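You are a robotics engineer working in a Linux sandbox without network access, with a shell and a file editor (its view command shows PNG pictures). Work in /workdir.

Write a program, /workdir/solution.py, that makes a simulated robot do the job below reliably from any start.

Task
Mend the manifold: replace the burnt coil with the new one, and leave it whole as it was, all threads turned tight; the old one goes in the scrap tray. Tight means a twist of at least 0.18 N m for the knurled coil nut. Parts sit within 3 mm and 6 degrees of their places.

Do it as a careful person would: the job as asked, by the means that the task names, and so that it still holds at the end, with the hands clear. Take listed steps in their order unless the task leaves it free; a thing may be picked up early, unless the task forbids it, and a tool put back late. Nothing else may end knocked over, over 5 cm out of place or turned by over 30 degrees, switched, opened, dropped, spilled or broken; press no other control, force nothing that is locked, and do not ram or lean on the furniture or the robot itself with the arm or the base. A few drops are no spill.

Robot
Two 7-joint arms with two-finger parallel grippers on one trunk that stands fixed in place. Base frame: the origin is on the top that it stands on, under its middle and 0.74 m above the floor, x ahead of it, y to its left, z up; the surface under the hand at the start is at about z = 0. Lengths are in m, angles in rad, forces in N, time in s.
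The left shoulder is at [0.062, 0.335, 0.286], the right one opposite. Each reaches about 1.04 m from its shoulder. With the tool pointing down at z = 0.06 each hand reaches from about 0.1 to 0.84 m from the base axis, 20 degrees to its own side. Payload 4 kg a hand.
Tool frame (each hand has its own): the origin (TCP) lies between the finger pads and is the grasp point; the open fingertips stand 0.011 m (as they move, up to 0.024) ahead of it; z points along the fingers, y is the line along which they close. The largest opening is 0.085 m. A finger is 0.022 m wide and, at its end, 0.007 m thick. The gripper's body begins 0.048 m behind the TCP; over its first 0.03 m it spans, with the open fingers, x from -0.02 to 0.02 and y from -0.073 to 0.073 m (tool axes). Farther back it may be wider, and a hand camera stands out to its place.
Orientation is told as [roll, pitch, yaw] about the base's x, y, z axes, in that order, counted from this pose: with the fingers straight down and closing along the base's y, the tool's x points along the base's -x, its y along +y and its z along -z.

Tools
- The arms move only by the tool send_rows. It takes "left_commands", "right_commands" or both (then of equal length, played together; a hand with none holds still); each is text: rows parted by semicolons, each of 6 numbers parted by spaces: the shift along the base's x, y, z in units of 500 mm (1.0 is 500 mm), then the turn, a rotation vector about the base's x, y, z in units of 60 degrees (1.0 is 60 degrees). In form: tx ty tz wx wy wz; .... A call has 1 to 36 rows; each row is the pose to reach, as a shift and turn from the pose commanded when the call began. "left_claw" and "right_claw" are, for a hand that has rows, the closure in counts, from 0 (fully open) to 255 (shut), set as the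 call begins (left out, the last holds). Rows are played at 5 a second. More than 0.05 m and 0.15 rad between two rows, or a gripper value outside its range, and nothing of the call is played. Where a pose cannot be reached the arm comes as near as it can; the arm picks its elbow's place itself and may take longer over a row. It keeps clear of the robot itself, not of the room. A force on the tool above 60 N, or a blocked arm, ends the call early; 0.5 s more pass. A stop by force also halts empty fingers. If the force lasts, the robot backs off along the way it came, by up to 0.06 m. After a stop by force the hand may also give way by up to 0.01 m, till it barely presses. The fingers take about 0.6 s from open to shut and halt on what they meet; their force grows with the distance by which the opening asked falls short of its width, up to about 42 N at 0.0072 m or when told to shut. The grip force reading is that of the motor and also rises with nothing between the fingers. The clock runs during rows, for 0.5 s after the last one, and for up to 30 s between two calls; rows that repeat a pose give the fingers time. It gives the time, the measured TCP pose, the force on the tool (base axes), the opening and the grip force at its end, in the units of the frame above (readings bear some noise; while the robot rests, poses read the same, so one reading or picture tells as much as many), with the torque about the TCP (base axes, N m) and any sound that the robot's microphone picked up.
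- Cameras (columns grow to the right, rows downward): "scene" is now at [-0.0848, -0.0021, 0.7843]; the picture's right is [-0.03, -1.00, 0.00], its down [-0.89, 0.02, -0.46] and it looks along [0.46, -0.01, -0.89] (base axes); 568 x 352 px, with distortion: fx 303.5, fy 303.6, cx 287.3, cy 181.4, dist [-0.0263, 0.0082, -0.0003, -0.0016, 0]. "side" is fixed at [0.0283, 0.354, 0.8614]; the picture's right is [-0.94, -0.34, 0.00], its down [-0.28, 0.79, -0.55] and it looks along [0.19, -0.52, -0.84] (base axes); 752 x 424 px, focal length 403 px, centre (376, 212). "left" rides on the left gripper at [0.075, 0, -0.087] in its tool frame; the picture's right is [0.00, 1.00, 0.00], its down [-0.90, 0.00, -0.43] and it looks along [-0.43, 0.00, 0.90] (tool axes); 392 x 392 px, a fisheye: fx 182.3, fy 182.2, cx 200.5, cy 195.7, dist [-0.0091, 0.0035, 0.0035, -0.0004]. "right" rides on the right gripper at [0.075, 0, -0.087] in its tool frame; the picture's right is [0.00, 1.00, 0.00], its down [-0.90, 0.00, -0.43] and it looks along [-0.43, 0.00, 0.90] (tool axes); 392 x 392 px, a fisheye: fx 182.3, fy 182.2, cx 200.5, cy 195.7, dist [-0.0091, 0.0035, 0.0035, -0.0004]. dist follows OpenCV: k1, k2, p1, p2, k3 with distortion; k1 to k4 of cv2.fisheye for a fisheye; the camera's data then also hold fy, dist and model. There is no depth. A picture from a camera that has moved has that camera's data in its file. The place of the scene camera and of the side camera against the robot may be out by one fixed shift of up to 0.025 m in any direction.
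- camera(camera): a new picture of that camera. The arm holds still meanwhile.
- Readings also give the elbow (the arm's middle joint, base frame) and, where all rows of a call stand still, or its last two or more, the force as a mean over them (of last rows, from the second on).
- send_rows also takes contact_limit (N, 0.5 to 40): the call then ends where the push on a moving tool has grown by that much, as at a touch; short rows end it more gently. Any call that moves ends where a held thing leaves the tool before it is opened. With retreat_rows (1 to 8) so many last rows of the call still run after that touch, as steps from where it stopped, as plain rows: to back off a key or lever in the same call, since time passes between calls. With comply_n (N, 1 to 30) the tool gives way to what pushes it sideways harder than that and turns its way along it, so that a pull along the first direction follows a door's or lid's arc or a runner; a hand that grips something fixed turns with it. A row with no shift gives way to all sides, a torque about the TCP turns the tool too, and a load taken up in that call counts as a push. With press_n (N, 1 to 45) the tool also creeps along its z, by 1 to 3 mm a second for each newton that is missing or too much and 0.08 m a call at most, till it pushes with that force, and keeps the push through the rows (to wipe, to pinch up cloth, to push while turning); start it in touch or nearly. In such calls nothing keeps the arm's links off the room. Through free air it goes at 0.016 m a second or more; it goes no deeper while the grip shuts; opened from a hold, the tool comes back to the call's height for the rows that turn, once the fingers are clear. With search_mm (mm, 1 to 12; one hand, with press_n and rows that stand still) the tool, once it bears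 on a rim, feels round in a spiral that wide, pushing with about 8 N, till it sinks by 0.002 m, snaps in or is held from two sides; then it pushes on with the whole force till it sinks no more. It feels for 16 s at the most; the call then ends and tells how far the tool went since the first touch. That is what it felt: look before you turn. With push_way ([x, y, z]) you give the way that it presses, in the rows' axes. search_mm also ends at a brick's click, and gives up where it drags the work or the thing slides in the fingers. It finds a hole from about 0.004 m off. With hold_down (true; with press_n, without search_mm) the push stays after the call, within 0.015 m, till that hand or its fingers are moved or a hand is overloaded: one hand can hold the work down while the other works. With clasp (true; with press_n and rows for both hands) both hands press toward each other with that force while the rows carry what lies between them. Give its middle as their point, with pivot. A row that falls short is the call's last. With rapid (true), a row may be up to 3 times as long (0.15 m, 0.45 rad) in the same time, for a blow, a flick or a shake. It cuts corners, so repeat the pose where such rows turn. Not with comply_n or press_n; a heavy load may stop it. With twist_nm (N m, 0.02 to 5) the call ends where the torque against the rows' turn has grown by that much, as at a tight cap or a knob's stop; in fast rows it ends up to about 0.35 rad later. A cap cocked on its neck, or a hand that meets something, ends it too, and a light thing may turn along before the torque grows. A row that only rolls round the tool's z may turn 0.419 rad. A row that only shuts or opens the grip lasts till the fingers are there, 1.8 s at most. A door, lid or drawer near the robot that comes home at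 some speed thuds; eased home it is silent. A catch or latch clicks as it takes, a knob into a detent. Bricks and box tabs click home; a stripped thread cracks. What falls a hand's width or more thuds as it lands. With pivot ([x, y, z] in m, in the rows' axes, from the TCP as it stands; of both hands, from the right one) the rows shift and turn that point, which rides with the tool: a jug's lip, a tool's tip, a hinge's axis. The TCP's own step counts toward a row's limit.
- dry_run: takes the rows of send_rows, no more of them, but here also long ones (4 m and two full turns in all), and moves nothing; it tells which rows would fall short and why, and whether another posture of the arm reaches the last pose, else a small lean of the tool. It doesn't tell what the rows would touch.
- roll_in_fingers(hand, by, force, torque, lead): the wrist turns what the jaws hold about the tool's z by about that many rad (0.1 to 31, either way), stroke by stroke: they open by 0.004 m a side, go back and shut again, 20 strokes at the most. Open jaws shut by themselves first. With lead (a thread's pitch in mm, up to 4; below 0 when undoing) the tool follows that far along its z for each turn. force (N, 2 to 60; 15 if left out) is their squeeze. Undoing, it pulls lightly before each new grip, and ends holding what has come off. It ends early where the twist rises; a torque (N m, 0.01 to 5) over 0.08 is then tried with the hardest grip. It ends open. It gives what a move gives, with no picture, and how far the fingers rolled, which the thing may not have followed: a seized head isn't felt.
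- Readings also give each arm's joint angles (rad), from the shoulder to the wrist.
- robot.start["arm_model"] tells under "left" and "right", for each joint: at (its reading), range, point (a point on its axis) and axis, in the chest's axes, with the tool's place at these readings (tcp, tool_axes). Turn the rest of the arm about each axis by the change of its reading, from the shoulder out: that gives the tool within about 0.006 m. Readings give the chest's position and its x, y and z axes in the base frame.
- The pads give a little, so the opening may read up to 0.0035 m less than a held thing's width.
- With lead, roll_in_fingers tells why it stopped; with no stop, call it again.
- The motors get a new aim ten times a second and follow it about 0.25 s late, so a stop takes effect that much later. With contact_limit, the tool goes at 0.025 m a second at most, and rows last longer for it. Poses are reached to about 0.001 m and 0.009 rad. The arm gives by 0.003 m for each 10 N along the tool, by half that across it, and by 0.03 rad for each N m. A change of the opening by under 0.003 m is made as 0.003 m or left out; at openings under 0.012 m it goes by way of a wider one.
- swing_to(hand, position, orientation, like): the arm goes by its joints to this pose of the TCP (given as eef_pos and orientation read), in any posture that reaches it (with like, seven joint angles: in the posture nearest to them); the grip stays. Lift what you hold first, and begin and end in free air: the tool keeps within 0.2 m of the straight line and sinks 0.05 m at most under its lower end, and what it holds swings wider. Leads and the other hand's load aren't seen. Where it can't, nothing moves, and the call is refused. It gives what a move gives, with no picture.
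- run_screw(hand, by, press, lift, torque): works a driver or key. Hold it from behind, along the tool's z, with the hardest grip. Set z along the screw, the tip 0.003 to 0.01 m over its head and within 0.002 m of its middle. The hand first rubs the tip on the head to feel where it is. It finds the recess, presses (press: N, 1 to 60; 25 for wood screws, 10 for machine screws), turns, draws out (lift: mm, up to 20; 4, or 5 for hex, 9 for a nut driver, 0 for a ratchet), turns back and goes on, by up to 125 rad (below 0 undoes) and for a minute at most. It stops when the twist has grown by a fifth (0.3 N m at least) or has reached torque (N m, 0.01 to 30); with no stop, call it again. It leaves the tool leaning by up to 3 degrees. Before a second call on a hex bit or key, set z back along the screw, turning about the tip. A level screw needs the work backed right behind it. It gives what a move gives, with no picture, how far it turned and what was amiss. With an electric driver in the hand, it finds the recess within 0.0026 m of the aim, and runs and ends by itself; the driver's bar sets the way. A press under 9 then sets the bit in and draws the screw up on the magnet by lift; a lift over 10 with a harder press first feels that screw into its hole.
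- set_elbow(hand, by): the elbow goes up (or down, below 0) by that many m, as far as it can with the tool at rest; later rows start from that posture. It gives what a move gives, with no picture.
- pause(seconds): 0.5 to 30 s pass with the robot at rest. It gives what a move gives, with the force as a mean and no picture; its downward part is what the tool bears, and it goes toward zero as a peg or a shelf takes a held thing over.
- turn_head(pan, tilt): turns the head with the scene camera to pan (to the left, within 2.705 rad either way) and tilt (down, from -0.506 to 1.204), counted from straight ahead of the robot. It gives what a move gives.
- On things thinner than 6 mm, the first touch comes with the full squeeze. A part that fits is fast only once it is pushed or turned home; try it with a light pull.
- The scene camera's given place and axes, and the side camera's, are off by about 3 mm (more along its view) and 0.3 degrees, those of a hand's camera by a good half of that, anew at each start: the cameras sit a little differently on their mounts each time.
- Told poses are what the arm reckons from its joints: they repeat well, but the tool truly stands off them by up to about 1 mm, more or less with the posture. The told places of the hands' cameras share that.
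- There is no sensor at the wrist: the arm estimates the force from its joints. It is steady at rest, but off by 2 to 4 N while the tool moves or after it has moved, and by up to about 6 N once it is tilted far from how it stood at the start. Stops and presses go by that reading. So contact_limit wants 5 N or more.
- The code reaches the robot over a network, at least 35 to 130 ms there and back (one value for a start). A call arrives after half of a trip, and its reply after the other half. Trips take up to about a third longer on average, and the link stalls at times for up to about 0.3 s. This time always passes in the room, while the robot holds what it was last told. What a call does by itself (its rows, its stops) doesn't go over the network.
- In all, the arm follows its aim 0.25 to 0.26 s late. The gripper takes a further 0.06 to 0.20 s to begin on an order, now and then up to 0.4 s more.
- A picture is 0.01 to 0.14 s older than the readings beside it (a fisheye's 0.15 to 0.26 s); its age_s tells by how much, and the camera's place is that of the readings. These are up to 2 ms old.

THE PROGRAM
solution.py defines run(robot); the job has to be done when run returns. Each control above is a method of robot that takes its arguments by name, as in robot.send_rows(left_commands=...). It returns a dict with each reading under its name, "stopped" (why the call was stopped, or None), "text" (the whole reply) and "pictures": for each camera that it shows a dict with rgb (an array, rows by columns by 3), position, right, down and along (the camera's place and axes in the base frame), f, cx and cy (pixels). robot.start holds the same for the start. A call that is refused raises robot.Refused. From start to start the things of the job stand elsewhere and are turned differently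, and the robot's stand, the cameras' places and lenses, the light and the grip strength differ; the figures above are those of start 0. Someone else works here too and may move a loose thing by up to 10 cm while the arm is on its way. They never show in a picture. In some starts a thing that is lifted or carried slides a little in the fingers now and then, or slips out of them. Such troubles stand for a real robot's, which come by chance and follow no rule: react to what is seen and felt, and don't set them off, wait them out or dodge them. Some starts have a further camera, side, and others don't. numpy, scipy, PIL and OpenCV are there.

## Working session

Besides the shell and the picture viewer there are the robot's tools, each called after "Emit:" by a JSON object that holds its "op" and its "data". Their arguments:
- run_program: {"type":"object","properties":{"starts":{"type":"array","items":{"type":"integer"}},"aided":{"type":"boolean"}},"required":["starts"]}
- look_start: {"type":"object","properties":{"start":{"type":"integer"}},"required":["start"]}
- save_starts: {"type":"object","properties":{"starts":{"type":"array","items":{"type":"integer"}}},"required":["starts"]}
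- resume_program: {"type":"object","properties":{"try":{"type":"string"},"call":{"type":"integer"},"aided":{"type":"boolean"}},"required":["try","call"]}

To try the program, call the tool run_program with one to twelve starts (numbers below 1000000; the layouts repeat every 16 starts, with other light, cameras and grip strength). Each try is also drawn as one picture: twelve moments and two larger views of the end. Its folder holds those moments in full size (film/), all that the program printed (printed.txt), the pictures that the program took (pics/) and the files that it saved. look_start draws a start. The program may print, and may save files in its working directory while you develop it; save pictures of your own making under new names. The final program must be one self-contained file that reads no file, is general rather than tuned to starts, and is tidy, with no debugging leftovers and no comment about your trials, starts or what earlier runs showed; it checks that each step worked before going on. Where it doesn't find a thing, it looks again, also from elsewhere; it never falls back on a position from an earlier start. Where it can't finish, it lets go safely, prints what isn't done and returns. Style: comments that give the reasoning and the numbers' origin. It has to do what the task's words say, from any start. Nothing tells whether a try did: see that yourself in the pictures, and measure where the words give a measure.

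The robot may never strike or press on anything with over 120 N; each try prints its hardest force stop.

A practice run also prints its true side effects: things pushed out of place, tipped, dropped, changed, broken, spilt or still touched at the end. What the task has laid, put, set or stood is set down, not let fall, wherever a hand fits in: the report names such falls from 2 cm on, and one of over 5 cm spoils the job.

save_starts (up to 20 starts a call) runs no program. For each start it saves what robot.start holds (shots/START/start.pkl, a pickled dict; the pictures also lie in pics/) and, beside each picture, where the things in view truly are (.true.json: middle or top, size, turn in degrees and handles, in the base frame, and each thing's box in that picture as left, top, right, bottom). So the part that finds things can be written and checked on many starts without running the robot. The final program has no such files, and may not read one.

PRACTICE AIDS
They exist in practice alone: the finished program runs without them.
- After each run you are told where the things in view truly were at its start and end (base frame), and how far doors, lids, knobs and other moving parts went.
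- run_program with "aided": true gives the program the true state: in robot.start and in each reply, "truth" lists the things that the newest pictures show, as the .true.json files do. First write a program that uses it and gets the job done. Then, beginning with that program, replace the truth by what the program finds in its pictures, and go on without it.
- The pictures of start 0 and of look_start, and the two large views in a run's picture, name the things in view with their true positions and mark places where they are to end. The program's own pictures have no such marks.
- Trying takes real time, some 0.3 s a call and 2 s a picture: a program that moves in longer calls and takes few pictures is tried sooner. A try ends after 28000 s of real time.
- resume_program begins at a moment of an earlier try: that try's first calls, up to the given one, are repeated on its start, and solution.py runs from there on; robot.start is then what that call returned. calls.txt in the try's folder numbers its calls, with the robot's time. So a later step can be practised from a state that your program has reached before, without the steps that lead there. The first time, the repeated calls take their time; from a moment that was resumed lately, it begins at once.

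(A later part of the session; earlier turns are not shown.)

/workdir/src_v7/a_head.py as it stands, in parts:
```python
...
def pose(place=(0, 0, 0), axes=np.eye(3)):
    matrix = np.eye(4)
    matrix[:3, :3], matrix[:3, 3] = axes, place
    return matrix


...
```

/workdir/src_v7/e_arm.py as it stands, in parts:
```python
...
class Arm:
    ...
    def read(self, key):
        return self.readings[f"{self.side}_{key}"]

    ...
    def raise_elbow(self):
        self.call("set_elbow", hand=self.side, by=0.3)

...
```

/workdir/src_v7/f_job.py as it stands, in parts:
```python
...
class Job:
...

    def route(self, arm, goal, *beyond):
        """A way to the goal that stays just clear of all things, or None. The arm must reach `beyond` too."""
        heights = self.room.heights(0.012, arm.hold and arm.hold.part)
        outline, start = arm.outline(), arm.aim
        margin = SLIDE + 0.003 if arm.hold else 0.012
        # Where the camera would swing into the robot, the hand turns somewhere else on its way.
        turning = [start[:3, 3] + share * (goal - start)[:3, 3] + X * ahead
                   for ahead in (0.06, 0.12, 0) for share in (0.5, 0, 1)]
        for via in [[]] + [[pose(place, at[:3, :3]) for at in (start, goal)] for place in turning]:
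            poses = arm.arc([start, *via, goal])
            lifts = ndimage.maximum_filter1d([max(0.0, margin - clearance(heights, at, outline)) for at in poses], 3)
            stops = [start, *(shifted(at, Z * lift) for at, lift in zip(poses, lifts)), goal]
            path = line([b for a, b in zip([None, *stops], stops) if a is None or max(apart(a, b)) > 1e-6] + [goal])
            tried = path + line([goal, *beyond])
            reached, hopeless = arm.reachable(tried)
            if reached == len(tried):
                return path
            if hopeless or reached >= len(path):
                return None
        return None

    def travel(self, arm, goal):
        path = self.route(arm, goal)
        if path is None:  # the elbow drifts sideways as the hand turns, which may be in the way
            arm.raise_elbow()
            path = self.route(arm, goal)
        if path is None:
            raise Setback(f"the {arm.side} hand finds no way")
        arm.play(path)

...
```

View /workdir/runs/043_start407/film.png

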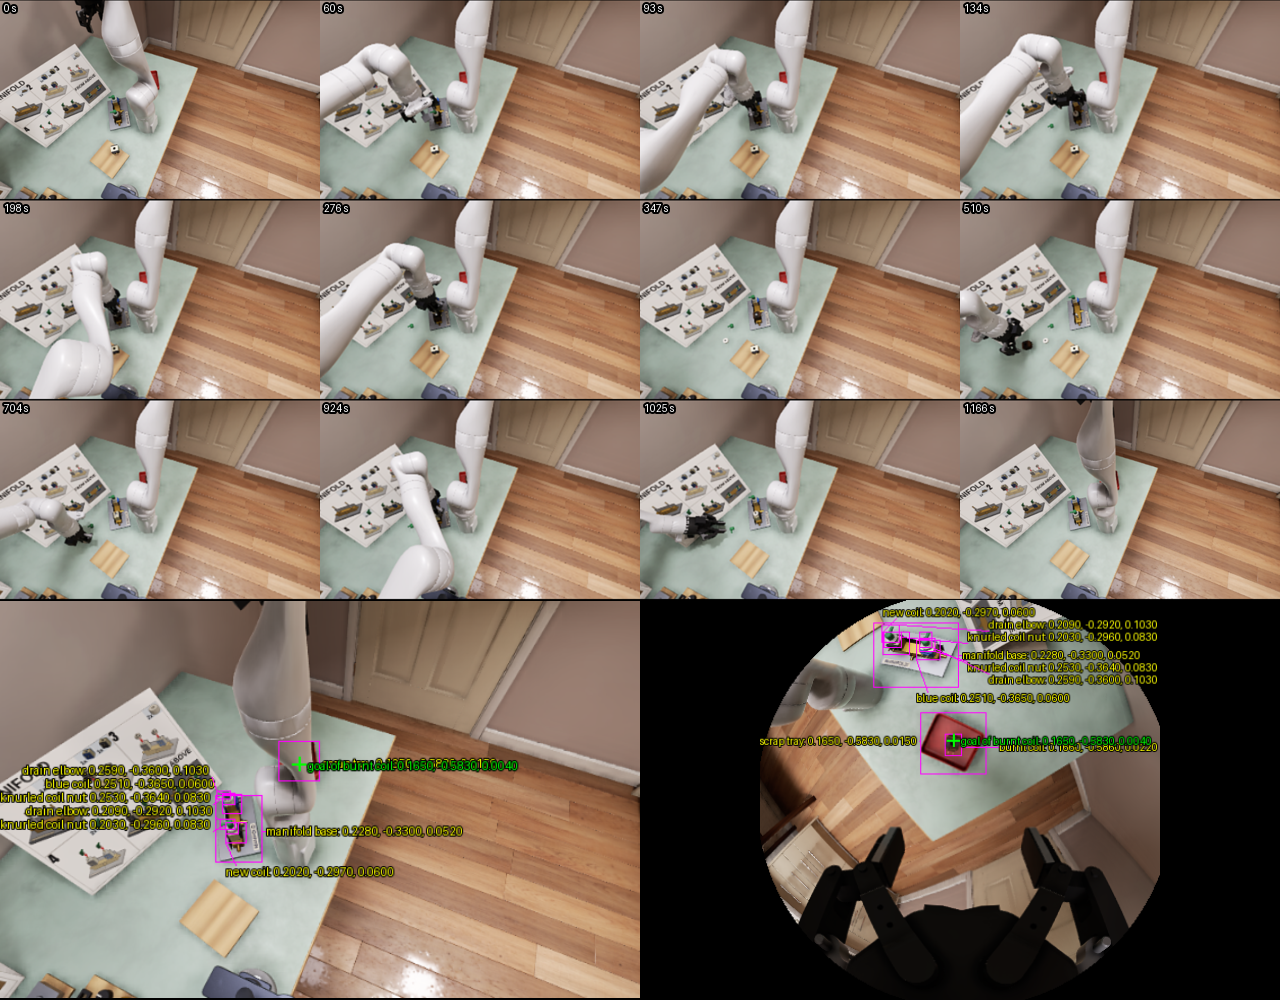

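```bash
cd /workdir && sed -n 215,460p runs/043_start400/calls.txt | awk '{k=$4; if(k==p){n++} else {if(p!="")print first, "x" n; first=$0; n=1; p=k}} END{print first, "x" n}'; ls runs/043_start400/pics | tail -40; ls runs/043_start400/film
```

```text
215 412.3 s send_rows x1
216 413.8 s pause x1
217 413.8 s camera x1
218 428.7 s dry_run x1
219 431.1 s send_rows x1
220 439.5 s swing_to x2
222 446.6 s dry_run x1
223 448.7 s send_rows x1
224 450.0 s pause x1
225 450.1 s camera x1
226 450.2 s dry_run x1
227 454.4 s send_rows x1
228 455.7 s pause x1
229 455.8 s camera x1
230 456.8 s dry_run x1
231 459.6 s send_rows x1
232 460.8 s pause x1
233 460.9 s camera x1
234 461.1 s dry_run x19
253 469.0 s send_rows x1
254 470.2 s pause x1
255 470.3 s camera x1
256 485.1 s dry_run x42
298 489.4 s send_rows x1
299 489.4 s dry_run x1
300 492.2 s send_rows x1
301 493.4 s pause x1
302 493.5 s camera x1
303 496.2 s send_rows x3
306 499.0 s dry_run x1
307 499.8 s set_elbow x1
308 499.9 s dry_run x1
309 501.1 s send_rows x1
310 501.1 s dry_run x25
335 503.5 s set_elbow x1
336 503.6 s dry_run x1
337 504.8 s send_rows x1
338 504.9 s dry_run x17
355 506.9 s set_elbow x1
356 507.0 s dry_run x1
357 508.1 s send_rows x1
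358 508.2 s dry_run x17
375 510.2 s set_elbow x1
376 510.3 s dry_run x2
378 513.9 s send_rows x2
380 515.4 s dry_run x1
381 516.7 s send_rows x1
382 516.8 s dry_run x1
383 517.8 s send_rows x2
385 519.5 s dry_run x11
396 522.9 s send_rows x1
397 524.1 s pause x1
398 524.2 s camera x1
399 524.4 s dry_run x5
404 529.0 s send_rows x1
405 530.3 s pause x1
406 530.3 s camera x1
407 531.0 s dry_run x38
445 535.0 s send_rows x1
446 535.1 s dry_run x1
447 537.8 s send_rows x1
448 539.1 s pause x1
449 539.2 s camera x1
450 541.9 s send_rows x3
453 544.7 s dry_run x1
454 545.6 s set_elbow x1
455 545.6 s dry_run x1
456 546.8 s send_rows x1
457 546.9 s dry_run x4
575_right.json
575_right.png
579_right.json
579_right.png
583_right.json
583_right.png
587_right.json
587_right.png
592_right.json
592_right.png
598_right.json
598_right.png
606_right.json
606_right.png
671_right.json
671_right.png
675_right.json
675_right.png
679_right.json
679_right.png
683_right.json
683_right.png
691_right.json
691_right.png
700_right.json
700_right.png
711_right.json
711_right.png
715_right.json
715_right.png
719_right.json
719_right.png
723_right.json
723_right.png
729_right.json
729_right.png
744_left.json
744_left.png
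748_left.json
748_left.png
00_0s.png
01_43s.png
02_87s.png
03_112s.png
04_163s.png
05_216s.png
06_307s.png
07_383s.png
08_542s.png
09_668s.png
10_869s.png
11_919s.png
```

View /workdir/runs/043_start400/film.png

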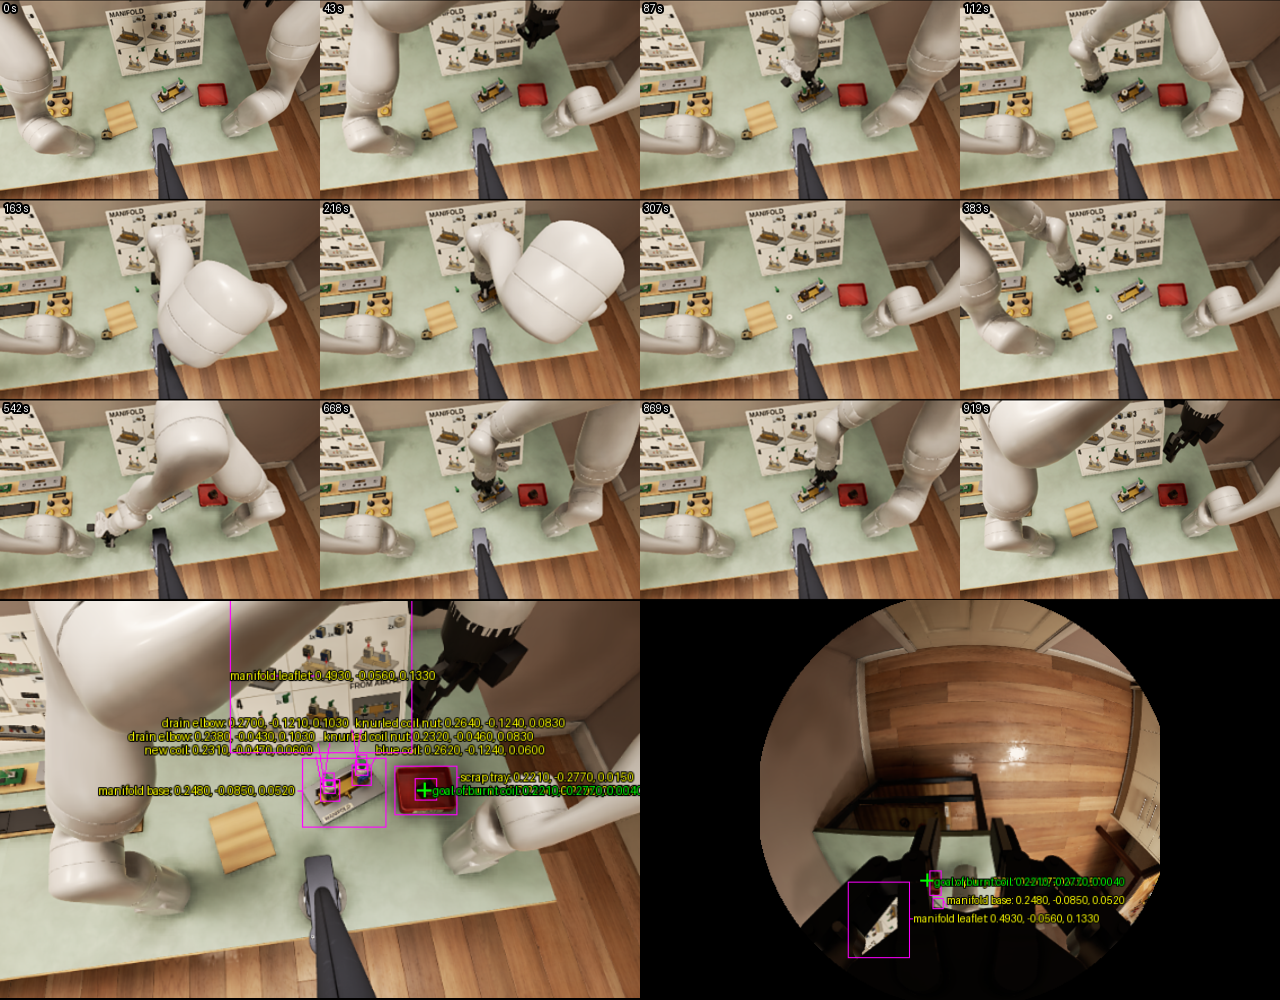

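```bash
cd /workdir && cat dev/wrap.py; ls dev; sed -n 296,312p runs/043_start400/calls.txt; cat runs/043_start400/printed.txt
```

```text
# ================= development wrapper =================
import resource as _rs
cv2.setNumThreads(1)
import pickle as _pk, time as _tm, traceback as _tb
_LOG=[]; _OUT=[]; _SHOTS=[]; _N=[0,0]; _LAST={}; _print=print
def note(*a): _OUT.append('#%d t%.0f '%(_N[0],_LAST.get('clock',0))+' '.join(str(x) for x in a))
def print(*a): note('PRINT',*a); _N.append(0); len(_N)<14 and _print('#%d'%_N[0],*[str(x)[:110] for x in a])
_CAP=1800
class _Enough(BaseException): pass
class _Spy:
    def __init__(s,r): s.r=r; s.start=r.start; s.Refused=r.Refused; _LAST.update(r.start)
    def __getattr__(s,name):
        def f(**kw):
            try: d=getattr(s.r,name)(**kw)
            except s.r.Refused as e: note('REFUSED',name,e); raise
            if name=='dry_run':
                _N[1]+=1
                if 'every row' not in d['text']: note('   dry',d['text'][:150].replace('\n','|'))
                return d
            _N[0]+=1; _LAST.update(d)
            if d.get('clock',0)>_CAP: raise _Enough()
            _LOG.append(dict(n=_N[0],call=name,kw={k:v for k,v in kw.items() if 'commands' not in k},**{k:v for k,v in d.items() if k!='pictures'}))
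            ex=' | '.join(l[:90] for l in d['text'].split('\n') if not l.startswith(('clock','left','right','chest','head pan','taken')))
            if name=='camera':
                c=kw['camera']; _SHOTS.append(dict(tag=len(_SHOTS),cam=c,pic=d['pictures'][c],n=_N[0],truth=d.get('truth'),trim=[a.trim.copy() for a in _JOB[0].arms if a.side==c][0],read={k:v for k,v in _LAST.items() if k not in('pictures','truth','arm_model')}))
            elif name!='pause':
                h=kw.get('hand') or ('left' if 'left_commands' in kw else 'right'); g=lambda k:d[h+'_'+k]
                note('  ',name[:5],h[0],len(kw.get(h+'_commands','').split(';')),{k:v for k,v in kw.items() if k not in(h+'_commands','hand','position','orientation','like')} or '',g('eef_pos'),np.round(g('orientation'),2).tolist(),'F',g('contact_force'),'Tz',g('torque')[2],'w',g('grip_width'),'q3 %.1f'%g('joint angles')[2],ex)
            return d
        return f
def _fmt(a):
    if isinstance(a,np.ndarray) and a.shape==(4,4): return '<%s yaw %.1f tilt %.1f>'%((a[:3,3]*1e3).round(1),np.degrees(np.arctan2(a[1,0],a[0,0])),np.degrees(tilt(a)))
    if isinstance(a,Grip): return 'grip'+_fmt(a.at)+'%.0f+%.0f'%(a.width*1e3,a.gap*1e3)
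    if isinstance(a,(Thing,)): return a.name
    if isinstance(a,Arm): return a.side
    if isinstance(a,list): return '[%d]'%len(a)
    if isinstance(a,np.ndarray): return str(a.round(3)) if a.size<8 else '[%d]'%len(a)
    return str(a)[:20]
def _trace(cls,name,after=None,before=True):
    f=getattr(cls,name)
    def g(self,*a,**k):
        if before: note(name,*map(_fmt,a))
        t=_tm.process_time(); r=f(self,*a,**k)
        if after: note(name,'->',after(self,r,*a),'cpu %.1f'%(_tm.process_time()-t))
        return r
    setattr(cls,name,g)
for _n in ('locate','pick','put','shift','recover','mount','look_round','unscrew','tighten','try_other_nut'): _trace(Job,_n)
def _truth(thing,at):
    nm={'manifold':'manifold base','nut':'knurled coil nut','elbow':'drain elbow'}.get(thing.name,thing.name)
    T=[t for t in (_SHOTS[-1]['truth'] or []) if t['name']==nm]
    if not T: return ''
    off={'manifold':(0,0,52),'scrap tray':(0,0,15),'nut':(0,0,0),'elbow':(0,7,0)}.get(thing.name,(0,-2,0)); c=placed(at,np.array(off)*MM); t=min(T,key=lambda t:norm(c-t['centre']))
    return 'ERR %s true yaw %d tilt %d'%(((c-t['centre'])*1e3).round(1),t['yaw'],t['tilt'])
def _rec(s,r,guess,views,screens):
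    _LOG.append(dict(n=_N[0],call='recognise',name=s.name,guess=guess,result=r,shot=len(_SHOTS),count=len(views)))
    return '%s shots<%d '%(s.name,len(_SHOTS))+('None' if r is None else _fmt(r)+' s %.0f %.2f '%score(s.shape,r,views,screens)+_truth(s,r))
for _c in (Thing,Part): _trace(_c,'recognise',_rec,False)
_trace(Thing,'sightings',lambda s,r,views,screens,w:s.name+' '+' '.join(_fmt(a)+'%.0f %.2f'%score(s.shape,a,views,screens) for a in r[:3]),False)
_JOB=[]
def _init(self,robot,f=Job.__init__): f(self,robot); _JOB.append(self)
Job.__init__=_init
def _conf(self,thing,view,within,f=Job.confirm):
    sc=self.room.screens(thing); at=thing.match(thing.at,[view],sc)[0]; note('confirm',thing.name,((at-thing.at)[:3,3]*1e3).round(1),'s %.0f %.2f'%score(thing.shape,at,[view],sc)); return f(self,thing,view,within)
Job.confirm=_conf
_trace(Thing,'measure_camera',lambda s,r,*a:'%s trim %s %s'%(s.name,(r[1][:3]*1e3).round(1),np.degrees(r[1][3:]).round(2)),False)
_trace(Job,'survey',lambda s,r:'worker %s trim %s %s'%(s.worker.side,(s.worker.trim[:3]*1e3).round(1),np.degrees(s.worker.trim[3:]).round(2)))
_job_run=run
def run(robot):
    try: _job_run(_Spy(robot))
    except _Enough: _print('CAPPED')
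    except Exception: _OUT.append(_tb.format_exc()); _print('CRASH',_tb.format_exc()[-400:])
    finally:
        note('END dry runs',_N[1],'pictures',len(_SHOTS),'cpu %.0f'%_tm.process_time(),'MB',_rs.getrusage(0).ru_maxrss//1024)
        open('out.txt','w').write('\n'.join(_OUT)+'\n'); _pk.dump(_SHOTS,open('shots.pkl','wb')); _pk.dump(_LOG,open('log.pkl','wb'))
drop.py
drop2.py
elb.py
events.py
f.sh
fit3.py
fit4.py
fit5.py
fitman.py
fitman2.py
genlay.py
inhand.pkl
lay.py
lib0.py
lib1.py
lib2.py
m.sh
man.pkl
man3.pkl
mkset.py
mkset3.py
n.sh
nut1.py
nut2.py
nut3.py
o.sh
oth.py
p1.py
p10.py
p11.py
p12.py
p13.py
p14.py
p15.py
p16.py
p2.py
p3.py
p4.py
p5.py
p6.py
p7.py
p8.py
p9.py
paints.pkl
paints.py
probe.py
set2.pkl
set3.pkl
sub.py
surveys.pkl
t1.py
t10.py
t11.py
t12.py
t13.py
t2.py
t20.py
t21.py
t22.py
t23.py
t3.py
t4.py
t5.py
t6.py
t7.py
t8.py
t9.py
t_cal.py
t_free.py
t_glob.py
t_log.py
t_part.py
t_room.py
t_six.py
tones.pkl
trims.pkl
trims0.00001.pkl
trims10.pkl
unused.py
v1.py
v2.py
v3.py
v4.py
v5.py
v6.py
v7.py
v8.py
v9.py
vis0.py
vv.py
wrap.py
296 487.7 s dry_run
297 487.8 s dry_run
298 489.4 s send_rows
299 489.4 s dry_run
300 492.2 s send_rows
301 493.4 s pause
302 493.5 s camera
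303 496.2 s send_rows
304 497.7 s send_rows
305 498.9 s send_rows
306 499.0 s dry_run
307 499.8 s set_elbow
308 499.9 s dry_run
309 501.1 s send_rows
310 501.1 s dry_run
311 501.2 s dry_run
312 501.2 s dry_run
Setback: it found no way there; nothing moved
Setback: the right hand finds no way
Setback: the right hand finds no way
Setback: the right hand finds no way
Setback: the right hand finds no way
Setback: the right hand finds no way
The nut is home after 6.2 turns and bears 0.37, then 0.43 N m.
The other nut bears 0.38 N m.
The manifold is mended.
```

```bash
cd /workdir && python3 - <<'E'
p='src/f_job.py'; s=open(p).read()
s=s.replace('''    def route(self, arm, goal, *beyond):
        """A way to the goal that stays just clear of all things, or None. The arm must reach `beyond` too."""
''','''    def route(self, arm, goal, *beyond, thorough=False):
        """A way to the goal that stays just clear of all things, or None. The arm must reach `beyond` too.

        Unless `thorough`, no detours are tried where the dry run knows no posture for the last pose.
        """
''')
s=s.replace("            if hopeless or reached >= len(path):","            if hopeless and not thorough or reached >= len(path):")
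s=s.replace('''            arm.raise_elbow()
            path = self.route(arm, goal)
''','''            arm.raise_elbow()
            path = self.route(arm, goal, thorough=True)
''')
open(p,'w').write(s)
E
sed -i "s/d\['text'\]\[:150\]/d['text'][:400]/" dev/wrap.py
diff -r src src_v7; ./build.sh dev
```

```text
diff -r src/f_job.py src_v7/f_job.py
68,72c68,69
<     def route(self, arm, goal, *beyond, thorough=False):
<         """A way to the goal that stays just clear of all things, or None. The arm must reach `beyond` too.
< 
<         Unless `thorough`, no detours are tried where the dry run knows no posture for the last pose.
<         """
---
>     def route(self, arm, goal, *beyond):
>         """A way to the goal that stays just clear of all things, or None. The arm must reach `beyond` too."""
88c85
<             if hopeless and not thorough or reached >= len(path):
---
>             if hopeless or reached >= len(path):
96c93
<             path = self.route(arm, goal, thorough=True)
---
>             path = self.route(arm, goal)
1737 solution.py
```

Emit:
{"op": "run_program", "data": {"starts": [400], "aided": true}}

```text
start 400: the program ran to its end; ended at 1000 s after 602 calls; force stops 0; side effects: none; picture: runs/044_start400/film.png
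truly, at the start (base frame, m): manifold base middle [0.248, -0.085, 0.052], turned -67.0 degrees; new coil middle [0.092, 0.227, 0.022], turned 87.0 degrees; blue coil middle [0.262, -0.124, 0.06], turned -67.0 degrees; knurled coil nut middle [0.232, -0.046, 0.084], turned -67.0 degrees; drain elbow middle [0.238, -0.043, 0.103], turned -67.0 degrees; knurled coil nut middle [0.264, -0.124, 0.084], turned -67.0 degrees; drain elbow middle [0.27, -0.121, 0.103], turned -67.0 degrees; burnt coil middle [0.23, -0.047, 0.06], turned -67.0 degrees; scrap top [0.221, -0.277, 0.004], turned -95.0 degrees; manifold leaflet middle [0.493, -0.056, 0.133], turned -88.0 degrees; scrap tray middle [0.221, -0.277, 0.015], turned -95.0 degrees
truly, at the end (base frame, m): manifold base middle [0.248, -0.085, 0.052], turned -67.0 degrees; new coil middle [0.23, -0.047, 0.06], turned -69.0 degrees; blue coil middle [0.262, -0.124, 0.06], turned -67.0 degrees; knurled coil nut middle [0.232, -0.046, 0.083], turned -63.0 degrees; drain elbow middle [0.238, -0.043, 0.103], turned -67.0 degrees; knurled coil nut middle [0.264, -0.124, 0.083], turned -89.0 degrees; drain elbow middle [0.27, -0.121, 0.103], turned -67.0 degrees; burnt coil middle [0.218, -0.278, 0.022], turned -67.0 degrees; scrap top [0.221, -0.277, 0.004], turned -95.0 degrees; scrap tray middle [0.221, -0.277, 0.015], turned -95.0 degrees; manifold leaflet middle [0.493, -0.056, 0.133], turned -88.0 degrees
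#205 Setback: the held thing left the tool
#205 The new coil has slipped out of the fingers.
#322 The nut is home after 6.2 turns and bears 0.29, then 0.41 N m.
#342 Setback: the elbow isn't where it was
#351 The elbow isn't at [0.3  0.07].
#399 The other nut bears 0.36 N m.
#410 The manifold is mended.
```

```bash
cd /workdir && cp final_043.py solution.py && grep -n -E "^#(17[0-9]|18[0-9]|19[0-9]|20[0-9]) " runs/044_start400/out.txt | cut -c1-420 | awk '!/dry/ || ++n%4==1' | head -70; tail -1 runs/044_start400/out.txt; uptime
```

```text
173:#170 t448    send_ r 18  [0.2329, -0.0471, 0.1695] [-0.0, 0.0, 2.1] F [0.6, 1.0, 0.0] Tz -0.07 w 0.0853 q3 0.3 
174:#172 t449 recognise -> manifold shots<27 <[248.6 -85.7   0. ] yaw -67.3 tilt 0.0> s 5081 0.69 ERR [ 0.6 -0.7 -0. ] true yaw -67 tilt 0 cpu 0.7
175:#172 t449 locate new coil
176:#172 t449 look_round right [0.089 0.233 0.018] 2
177:#173 t452    send_ r 11  [0.0885, 0.2334, 0.0931] [-0.0, 0.0, 2.62] F [-1.9, -0.4, 1.1] Tz 0.17 w 0.0853 q3 0.1 
178:#175 t454    dry right hand would fall short: row 1, 2, 3, 4, 5, 6, 7, 8, 9, 10, 11, 12, 13, 14, 15, 16, 17, 18 (row 1: the arm would meet the robot's body; short by 0.0 m and 0.087 rad; no clear posture reaches the last pose from here; it does with the tool turned by [0.0, 0.524, 0.0] rad about the base axes)
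182:#175 t454    dry right hand would fall short: row 1, 2, 3, 4, 5, 6, 7, 8, 9, 10, 11, 12, 13, 14, 15, 16, 17, 18 (row 1: the arm would meet the robot's body; short by 0.002 m and 0.087 rad; no clear posture reaches the last pose from here; it does with the tool turned by [0.524, 0.0, 0.0] rad about the base axes)
186:#175 t454    dry right hand would fall short: row 1, 2, 3, 4, 5, 6, 7, 8, 9, 10, 11, 12, 13, 14, 15, 16, 17, 18, 19, 20, 21, 22 (row 1: the arm would meet the robot's body; short by 0.002 m and 0.087 rad; no clear posture reaches the last pose from here; it does with the tool turned by [0.244, -0.07, 0.0] rad about the base axes)
190:#175 t454    dry right hand would fall short: row 1, 2, 3, 4, 5, 6, 7, 8, 9, 10, 11, 12, 13, 14, 15, 16, 17, 18 (row 1: the arm would meet the robot's body; short by 0.003 m and 0.105 rad; no clear posture reaches the last pose from here)
194:#175 t454    dry right hand would fall short: row 23, 24, 25, 26, 27, 28, 29, 30, 31 (row 23: the arm would meet the robot's body; short by 0.0 m and 0.07 rad; another posture of the arm reaches the last pose)
196:#176 t462    send_ r 31  [0.0893, 0.1833, 0.0937] [0.0, 0.0, -0.53] F [0.6, 0.5, -0.2] Tz 0.09 w 0.0853 q3 -0.7 
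197:#178 t463 recognise -> new coil shots<29 <[ 91.2 226.9  22.7] yaw 87.2 tilt 17.0> s 1374 0.67 ERR [ 1.2 -0.2  0.6] true yaw 87 tilt 18 cpu 13.1
198:#178 t463 mount new coil
199:#178 t463 shift new coil right
202:#178 t463    dry right hand would fall short: row 3, 4, 5, 6, 7, 8, 9, 10, 11, 12, 13, 14 (row 3: the arm would meet the other arm; short by 0.003 m and 0.07 rad; no clear posture reaches the last pose from here; it does with the tool turned by [0.035, 0.524, -0.017] rad about the base axes)
206:#178 t463    dry right hand would fall short: row 4, 5, 6, 7, 8, 9, 10, 11, 12, 13, 14, 15, 16, 17, 18, 19, 20, 21, 22, 23, 24, 25, 26, 27 (row 4: the arm would meet the robot's body; short by 0.003 m and 0.122 rad; no clear posture reaches the last pose from here; it does with the tool turned by [0.506, -0.07, -0.14] rad about the base axes)
210:#178 t463    dry right hand would fall short: row 2, 3, 4, 5, 6, 7, 8, 9, 10, 11, 12 (row 2: the arm would meet the other arm; short by 0.004 m and 0.035 rad; no clear posture reaches the last pose from here; it does with the tool turned by [0.017, 0.244, -0.07] rad about the base axes)
214:#178 t463    dry right hand would fall short: row 2, 3, 4, 5, 6, 7, 8, 9, 10, 11, 12, 13, 14, 15, 16, 17, 18, 19, 20, 21 (row 2: the arm would meet the other arm; short by 0.022 m and 0.0 rad; another posture of the arm reaches the last pose)
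218:#178 t463    dry right hand would fall short: row 2, 3, 4, 5, 6, 7, 8, 9, 10, 11, 12 (row 2: the arm would meet the other arm; short by 0.026 m and 0.105 rad; another posture of the arm reaches the last pose)
222:#178 t463    dry right hand would fall short: row 4, 5, 6, 7, 8, 9, 10, 11, 12, 13, 14, 15, 16, 17, 18, 19, 20, 21, 22, 23 (row 4: the arm would meet the robot's body; short by 0.008 m and 0.122 rad; no clear posture reaches the last pose from here; it does with the tool turned by [0.105, 0.436, 0.262] rad about the base axes)
226:#178 t463    dry right hand would fall short: row 1, 2, 3, 4, 5, 6, 7, 8, 9, 10 (row 1: the arm would meet the other arm; short by 0.008 m and 0.0 rad; no clear posture reaches the last pose from here; it does with the tool turned by [0.157, 0.209, 0.0] rad about the base axes)
230:#178 t463    dry right hand would fall short: row 2, 3, 4, 5, 6, 7, 8, 9, 10, 11, 12, 13 (row 2: the arm would meet the other arm; short by 0.025 m and 0.087 rad; another posture of the arm reaches the last pose)
233:#178 t463 pick right new coil grip<[-13.  -2.  13.] yaw 0.0 tilt 135.0>38+16
234:#179 t481    send_ r 3 {'right_claw': 93} [0.0894, 0.1832, 0.0935] [0.0, 0.0, -0.52] F [0.7, 0.6, -0.3] Tz 0.08 w 0.054 q3 -0.7 
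235:#180 t484    send_ r 11  [0.0919, 0.1968, 0.0778] [-0.01, 0.48, -1.62] F [-0.4, 1.0, 0.5] Tz -0.03 w 0.054 q3 -0.0 
236:#182 t485 confirm new coil [-0.  -0.1  1.2] s 694 0.77
237:#183 t488    send_ r 2 {'contact_limit': 10} [0.0925, 0.2181, 0.0371] [-0.0, 0.48, -1.63] F [-0.1, 0.9, 0.0] Tz 0.29 w 0.054 q3 0.0 
238:#184 t489    send_ r 3 {'right_claw': 255} [0.0924, 0.2181, 0.0381] [-0.0, 0.48, -1.63] F [0.0, 0.5, 0.0] Tz 0.12 w 0.038 q3 0.0 
239:#185 t490    send_ r 3 {'contact_limit': 15.0} [0.0931, 0.2183, 0.05] [-0.0, 0.48, -1.63] F [-0.5, 0.7, -2.0] Tz 0.2 w 0.038 q3 0.0 
240:#185 t490 put right <[248.  314.   17.5] yaw 22.7 tilt 0.0>
242:#186 t496    send_ r 21  [0.2364, 0.3064, 0.0771] [0.0, 0.79, -2.74] F [1.7, 0.8, -0.3] Tz 0.28 w 0.038 q3 0.3 
243:#187 t498    send_ r 1 {'contact_limit': 8} [0.237, 0.3066, 0.0571] [0.0, 0.79, -2.74] F [-0.1, 0.7, -1.0] Tz 0.26 w 0.038 q3 0.3 
244:#188 t502    send_ r 19 {'contact_limit': 6} [0.2369, 0.3069, 0.0308] [0.0, 0.79, -2.75] F [0.4, 0.8, 0.2] Tz 0.04 w 0.038 q3 0.3 stopped in row 18 (right hand): the force on the tool changed by as much as was asked; the
245:#189 t503    send_ r 3 {'right_claw': 93} [0.2369, 0.3069, 0.0308] [0.0, 0.79, -2.74] F [0.2, 0.8, -0.1] Tz 0.02 w 0.054 q3 0.3 
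246:#190 t505    send_ r 4  [0.2365, 0.3067, 0.0758] [-0.0, 0.79, -2.74] F [1.0, 0.3, -1.5] Tz 0.35 w 0.054 q3 0.3 
247:#190 t505 locate new coil
248:#190 t505 look_round right [0.248 0.314 0.018] 2
249:#191 t506    send_ r 3 {'right_claw': 0} [0.2366, 0.3067, 0.0756] [-0.0, 0.79, -2.74] F [1.0, 0.3, -1.6] Tz 0.34 w 0.0853 q3 0.3 
250:#191 t506    dry right hand would fall short: row 1, 2, 3, 4, 5, 6, 7, 8, 9 (row 1: the arm would meet the other arm; short by 0.003 m and 0.105 rad; another posture of the arm reaches the last pose)
251:#192 t510    send_ r 13  [0.2475, 0.3136, 0.0926] [0.0, 0.0, -3.14] F [-0.1, -0.2, 0.9] Tz 0.15 w 0.0853 q3 -0.3 
252:#195 t515    send_ r 18  [0.2479, 0.3138, 0.092] [0.0, 0.0, -1.05] F [1.0, 1.8, -0.1] Tz 0.23 w 0.0853 q3 -0.6 
253:#197 t517 recognise -> new coil shots<32 <[248.6 314.   18.6] yaw 22.8 tilt 0.0> s 1288 0.71 ERR [ 0.4 -0.8  0.6] true yaw 23 tilt 0 cpu 0.4
254:#197 t517 mount new coil
255:#197 t517 pick right new coil grip<[-0.  -0.  18.9] yaw 90.0 tilt 180.0>33+16
256:#198 t519    send_ r 3 {'right_claw': 108} [0.248, 0.3139, 0.092] [0.0, 0.0, -1.05] F [1.0, 1.8, -0.2] Tz 0.23 w 0.0491 q3 -0.6 
257:#199 t520    send_ r 3  [0.2486, 0.3135, 0.081] [0.0, 0.0, -1.17] F [0.5, 0.3, 0.5] Tz 0.11 w 0.0491 q3 -0.6 
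258:#201 t522 confirm new coil [ 0.2 -0.7  1. ] s 693 0.77
259:#202 t524    send_ r 2 {'contact_limit': 10} [0.2484, 0.3133, 0.0358] [0.0, 0.0, -1.17] F [0.5, 0.2, 1.4] Tz 0.13 w 0.0491 q3 -0.6 
260:#203 t526    send_ r 3 {'right_claw': 255} [0.2484, 0.3135, 0.0361] [0.0, 0.0, -1.17] F [0.5, 0.1, 1.5] Tz 0.09 w 0.0332 q3 -0.6 
261:#204 t527    send_ r 3 {'contact_limit': 15.0} [0.2484, 0.3136, 0.0481] [0.0, 0.0, -1.17] F [0.7, 1.6, -1.9] Tz 0.21 w 0.0332 q3 -0.6 
262:#205 t528    send_ r 19  [0.2577, 0.2485, 0.0989] [0.0, 0.0, -1.44] F [-0.5, 0.2, 0.2] Tz 0.04 w 0.0 q3 -0.6 stopped in row 4 (right hand): the held thing left the tool; the commanded pose is now the
263:#205 t528 PRINT Setback: the held thing left the tool
264:#205 t528 recover
265:#205 t528 PRINT The new coil has slipped out of the fingers.
266:#206 t530    send_ r 3 {'right_claw': 207} [0.2579, 0.2487, 0.099] [0.0, 0.0, -1.44] F [0.0, 1.0, 1.1] Tz -0.12 w 0.016 q3 -0.6 
267:#207 t531    send_ r 4  [0.2574, 0.2482, 0.1442] [0.0, 0.0, -1.44] F [0.2, 0.8, 0.2] Tz -0.1 w 0.016 q3 -0.6 
268:#207 t531 locate manifold
269:#207 t531 look_round right [ 0.232 -0.047  0.095] 2
270:#208 t533    send_ r 3 {'right_claw': 0} [0.2572, 0.2482, 0.1435] [0.0, 0.0, -1.44] F [0.2, 1.0, -0.4] Tz 0.12 w 0.0848 q3 -0.6 
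271:#209 t535    send_ r 9  [0.2316, -0.0475, 0.1691] [0.0, 0.0, -1.57] F [1.3, 1.0, -0.9] Tz 0.07 w 0.0848 q3 -0.8 
#410 t1000 END dry runs 192 pictures 69 cpu 122 MB 336
 23:43:46 up 21:10,  0 users,  load average: 0.05, 0.08, 0.06
```

```bash
cd /workdir && sed -n 240,242p runs/044_start400/out.txt | cut -c1-400; grep -c "set_e" runs/044_start400/out.txt; grep -n "REFUSED" runs/044_start400/out.txt; cmp solution.py runs/043_start400/solution.py && echo "solution.py is the file tried on 400-409"
```

```text
#185 t490 put right <[248.  314.   17.5] yaw 22.7 tilt 0.0>
#185 t490    dry right hand would fall short: row 8, 9, 10, 11, 12, 13, 14, 15 (row 8: the arm would meet the robot's body; short by 0.009 m and 0.07 rad; another posture of the arm reaches the last pose)
#186 t496    send_ r 21  [0.2364, 0.3064, 0.0771] [0.0, 0.79, -2.74] F [1.7, 0.8, -0.3] Tz 0.28 w 0.038 q3 0.3 
3
solution.py is the file tried on 400-409
```

```bash
cd /workdir && cp src_v7/f_job.py src/f_job.py && ./build.sh final && cmp solution.py final_043.py && echo same && grep -n -E "open\(|pickle|truth|import " solution.py
```

```text
1659 solution.py
same
11:import functools
12:import itertools
13:import re
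14:from collections import namedtuple
16:import cv2
17:import numpy as np
18:from numpy.linalg import inv, norm
19:from scipy import ndimage
20:from scipy.spatial.transform import Rotation
```

Emit:
{"op": "run_program", "data": {"starts": [410,411,412,413,414,415], "aided": false}}

```text
start 410: the program ran to its end; ended at 819 s after 485 calls; force stops 0; side effects: none; picture: runs/045_start410/film.png
truly, at the start (base frame, m): manifold base middle [0.2, -0.051, 0.052], turned -107.0 degrees; new coil middle [0.099, 0.173, 0.026], turned 40.0 degrees; blue coil middle [0.186, -0.09, 0.06], turned -107.0 degrees; knurled coil nut middle [0.213, -0.011, 0.084], turned -107.0 degrees; drain elbow middle [0.219, -0.013, 0.103], turned -107.0 degrees; knurled coil nut middle [0.188, -0.091, 0.084], turned -107.0 degrees; drain elbow middle [0.195, -0.093, 0.103], turned -107.0 degrees; burnt coil middle [0.211, -0.01, 0.06], turned -107.0 degrees; scrap top [0.193, -0.284, 0.004], turned -91.0 degrees; manifold leaflet middle [0.441, -0.037, 0.133], turned -102.0 degrees; scrap tray middle [0.193, -0.284, 0.015], turned -91.0 degrees
truly, at the end (base frame, m): manifold base middle [0.2, -0.051, 0.052], turned -107.0 degrees; new coil middle [0.21, -0.01, 0.06], turned -107.0 degrees; blue coil middle [0.186, -0.09, 0.06], turned -107.0 degrees; knurled coil nut middle [0.213, -0.011, 0.083], turned -13.0 degrees; drain elbow middle [0.219, -0.013, 0.103], turned -106.0 degrees; knurled coil nut middle [0.188, -0.091, 0.083], turned -129.0 degrees; drain elbow middle [0.195, -0.093, 0.103], turned -107.0 degrees; burnt coil middle [0.191, -0.284, 0.022], turned -107.0 degrees; scrap top [0.193, -0.284, 0.004], turned -91.0 degrees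; scrap tray middle [0.193, -0.284, 0.015], turned -91.0 degrees; manifold leaflet middle [0.441, -0.037, 0.133], turned -102.0 degrees
The nut is home after 6.2 turns and bears 0.22, then 0.27 N m.
Setback: the elbow isn't where it was
The elbow isn't at [0.29 0.09].
The other nut bears 0.44 N m.
The manifold is mended.

start 411: the program ran to its end; ended at 805 s after 444 calls; force stops 0; side effects: none; picture: runs/045_start411/film.png
truly, at the start (base frame, m): manifold base middle [0.187, 0.021, 0.052], turned -116.0 degrees; new coil middle [0.151, 0.242, 0.026], turned 99.0 degrees; blue coil middle [0.167, -0.016, 0.06], turned -116.0 degrees; knurled coil nut middle [0.205, 0.059, 0.084], turned -116.0 degrees; drain elbow middle [0.212, 0.056, 0.103], turned -116.0 degrees; knurled coil nut middle [0.169, -0.017, 0.084], turned -116.0 degrees; drain elbow middle [0.175, -0.02, 0.103], turned -116.0 degrees; burnt coil middle [0.204, 0.06, 0.06], turned -116.0 degrees; scrap top [0.134, -0.179, 0.004], turned -79.0 degrees; manifold leaflet middle [0.454, 0.113, 0.133], turned -106.0 degrees; spare coil board middle [0.21, 0.284, 0.004], turned -86.0 degrees; scrap tray middle [0.134, -0.179, 0.015], turned -79.0 degrees
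truly, at the end (base frame, m): manifold base middle [0.187, 0.021, 0.052], turned -116.0 degrees; new coil middle [0.204, 0.059, 0.06], turned -116.0 degrees; blue coil middle [0.167, -0.016, 0.06], turned -116.0 degrees; knurled coil nut middle [0.205, 0.059, 0.083], turned -29.0 degrees; drain elbow middle [0.211, 0.056, 0.103], turned -117.0 degrees; knurled coil nut middle [0.169, -0.017, 0.083], turned -138.0 degrees; drain elbow middle [0.175, -0.02, 0.103], turned -116.0 degrees; burnt coil middle [0.133, -0.18, 0.022], turned -117.0 degrees; scrap top [0.135, -0.179, 0.004], turned -79.0 degrees; scrap tray middle [0.135, -0.179, 0.015], turned -79.0 degrees
The nut is home after 6.1 turns and bears 0.25, then 0.35 N m.
The other nut bears 0.47 N m.
The manifold is mended.

start 412: the program ran to its end; ended at 811 s after 426 calls; force stops 0; side effects: none; picture: runs/045_start412/film.png
truly, at the start (base frame, m): manifold base middle [0.244, -0.34, 0.052], turned -86.0 degrees; new coil middle [0.143, -0.079, 0.026], turned 140.0 degrees; blue coil middle [0.245, -0.382, 0.06], turned -86.0 degrees; knurled coil nut middle [0.241, -0.298, 0.084], turned -86.0 degrees; drain elbow middle [0.248, -0.298, 0.103], turned -86.0 degrees; knurled coil nut middle [0.247, -0.382, 0.084], turned -86.0 degrees; drain elbow middle [0.254, -0.382, 0.103], turned -86.0 degrees; burnt coil middle [0.239, -0.298, 0.06], turned -86.0 degrees; scrap top [0.142, -0.551, 0.004], turned -88.0 degrees; manifold leaflet middle [0.441, -0.484, 0.133], turned -90.0 degrees; panel dial middle [0.279, 0.12, 0.017], turned -90.0 degrees; scrap tray middle [0.142, -0.551, 0.015], turned -88.0 degrees; display bezel middle [0.319, 0.155, 0.013], turned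 -90.0 degrees; trim ring middle [0.231, 0.12, 0.018], turned -90.0 degrees; panel dial rack middle [0.271, 0.155, 0.009], turned -90.0 degrees; panel dial middle [0.279, 0.19, 0.017], turned -90.0 degrees
truly, at the end (base frame, m): manifold base middle [0.244, -0.34, 0.052], turned -86.0 degrees; new coil middle [0.239, -0.299, 0.06], turned -86.0 degrees; blue coil middle [0.245, -0.382, 0.06], turned -86.0 degrees; knurled coil nut middle [0.241, -0.298, 0.083], turned -23.0 degrees; drain elbow middle [0.248, -0.298, 0.103], turned -85.0 degrees; knurled coil nut middle [0.247, -0.382, 0.083], turned -108.0 degrees; drain elbow middle [0.254, -0.381, 0.103], turned -86.0 degrees; burnt coil middle [0.142, -0.578, 0.022], turned -85.0 degrees; scrap top [0.142, -0.553, 0.004], turned -88.0 degrees; scrap tray middle [0.142, -0.553, 0.015], turned -88.0 degrees; manifold leaflet middle [0.441, -0.484, 0.133], turned -90.0 degrees
The nut is home after 6.2 turns and bears 0.31, then 0.36 N m.
The other nut bears 0.53 N m.
The manifold is mended.

start 413: the program ran to its end; ended at 913 s after 513 calls; force stops 0; side effects: none; picture: runs/045_start413/film.png
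truly, at the start (base frame, m): manifold base middle [0.263, 0.101, 0.052], turned -78.0 degrees; new coil middle [0.145, 0.289, 0.026], turned 80.0 degrees; blue coil middle [0.269, 0.06, 0.06], turned -78.0 degrees; knurled coil nut middle [0.254, 0.142, 0.084], turned -78.0 degrees; drain elbow middle [0.261, 0.144, 0.103], turned -78.0 degrees; knurled coil nut middle [0.271, 0.06, 0.084], turned -78.0 degrees; drain elbow middle [0.278, 0.061, 0.103], turned -78.0 degrees; burnt coil middle [0.252, 0.142, 0.06], turned -78.0 degrees; scrap top [0.121, -0.146, 0.004], turned -55.0 degrees; manifold leaflet middle [0.47, 0.033, 0.133], turned -94.0 degrees; display bezel middle [0.319, 0.555, 0.013], turned -90.0 degrees; panel dial middle [0.279, 0.52, 0.017], turned -90.0 degrees; fascia middle [0.391, 0.65, 0.02], turned -90.0 degrees; trim ring middle [0.231, 0.52, 0.018], turned -90.0 degrees; panel dial rack middle [0.271, 0.555, 0.009], turned -90.0 degrees; panel dial middle [0.279, 0.59, 0.017], turned -90.0 degrees
truly, at the end (base frame, m): manifold base middle [0.263, 0.101, 0.052], turned -78.0 degrees; new coil middle [0.253, 0.142, 0.06], turned -79.0 degrees; blue coil middle [0.269, 0.059, 0.06], turned -78.0 degrees; knurled coil nut middle [0.254, 0.142, 0.083], turned -78.0 degrees; drain elbow middle [0.261, 0.143, 0.103], turned -80.0 degrees; knurled coil nut middle [0.271, 0.06, 0.083], turned -100.0 degrees; drain elbow middle [0.278, 0.061, 0.103], turned -78.0 degrees; burnt coil middle [0.118, -0.147, 0.022], turned -78.0 degrees; scrap top [0.121, -0.146, 0.004], turned -55.0 degrees; scrap tray middle [0.121, -0.146, 0.015], turned -55.0 degrees
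Setback: the burnt coil isn't where it was
The nut is home after 6.1 turns and bears 0.21, then 0.20 N m.
The other nut bears 0.43 N m.
The manifold is mended.

start 414: the program ran to its end; ended at 814 s after 431 calls; force stops 0; side effects: none; picture: runs/045_start414/film.png
truly, at the start (base frame, m): manifold base middle [0.225, -0.345, 0.052], turned -97.0 degrees; new coil middle [0.092, -0.117, 0.026], turned -103.0 degrees; blue coil middle [0.218, -0.387, 0.06], turned -97.0 degrees; knurled coil nut middle [0.231, -0.304, 0.084], turned -97.0 degrees; drain elbow middle [0.238, -0.304, 0.103], turned -97.0 degrees; knurled coil nut middle [0.22, -0.387, 0.084], turned -97.0 degrees; drain elbow middle [0.227, -0.388, 0.103], turned -97.0 degrees; burnt coil middle [0.229, -0.303, 0.06], turned -97.0 degrees; scrap top [0.135, -0.554, 0.004], turned -66.0 degrees; manifold leaflet middle [0.455, -0.333, 0.133], turned -106.0 degrees; panel dial middle [0.279, 0.12, 0.017], turned -90.0 degrees; trim ring middle [0.231, 0.12, 0.018], turned -90.0 degrees; display bezel middle [0.319, 0.155, 0.013], turned -90.0 degrees; panel dial rack middle [0.271, 0.155, 0.009], turned -90.0 degrees; spare coil board middle [0.124, -0.128, 0.004], turned -88.0 degrees
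truly, at the end (base frame, m): manifold base middle [0.225, -0.345, 0.052], turned -97.0 degrees; new coil middle [0.229, -0.303, 0.06], turned -98.0 degrees; blue coil middle [0.218, -0.386, 0.06], turned -97.0 degrees; knurled coil nut middle [0.23, -0.303, 0.083], turned 13.0 degrees; drain elbow middle [0.237, -0.304, 0.103], turned -97.0 degrees; knurled coil nut middle [0.22, -0.387, 0.083], turned -119.0 degrees; drain elbow middle [0.227, -0.387, 0.103], turned -97.0 degrees; burnt coil middle [0.143, -0.577, 0.022], turned -97.0 degrees; scrap top [0.135, -0.554, 0.004], turned -66.0 degrees; scrap tray middle [0.135, -0.554, 0.015], turned -66.0 degrees
The nut is home after 6.2 turns and bears 0.37, then 0.30 N m.
The other nut bears 0.48 N m.
The manifold is mended.

start 415: the program ran to its end; ended at 739 s after 417 calls; force stops 0; side effects: none; picture: runs/045_start415/film.png
truly, at the start (base frame, m): manifold base middle [0.157, -0.023, 0.052], turned -124.0 degrees; new coil middle [0.17, 0.129, 0.026], turned -70.0 degrees; blue coil middle [0.132, -0.056, 0.06], turned -124.0 degrees; knurled coil nut middle [0.181, 0.012, 0.084], turned -124.0 degrees; drain elbow middle [0.187, 0.008, 0.103], turned -124.0 degrees; knurled coil nut middle [0.134, -0.058, 0.084], turned -124.0 degrees; drain elbow middle [0.139, -0.061, 0.103], turned -124.0 degrees; burnt coil middle [0.179, 0.013, 0.06], turned -124.0 degrees; scrap top [0.22, -0.282, 0.004], turned -110.0 degrees; manifold leaflet middle [0.426, 0.051, 0.133], turned -77.0 degrees; scrap tray middle [0.22, -0.282, 0.015], turned -110.0 degrees
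truly, at the end (base frame, m): manifold base middle [0.157, -0.023, 0.052], turned -124.0 degrees; new coil middle [0.179, 0.013, 0.06], turned -125.0 degrees; blue coil middle [0.132, -0.056, 0.06], turned -124.0 degrees; knurled coil nut middle [0.181, 0.012, 0.083], turned 125.0 degrees; drain elbow middle [0.186, 0.008, 0.103], turned -126.0 degrees; knurled coil nut middle [0.134, -0.057, 0.083], turned -146.0 degrees; drain elbow middle [0.139, -0.061, 0.103], turned -124.0 degrees; burnt coil middle [0.22, -0.283, 0.022], turned -124.0 degrees; scrap top [0.22, -0.282, 0.004], turned -110.0 degrees; scrap tray middle [0.22, -0.282, 0.015], turned -110.0 degrees
The nut is home after 6.3 turns and bears 0.39, then 0.23 N m.
The other nut bears 0.57 N m.
The manifold is mended.
```

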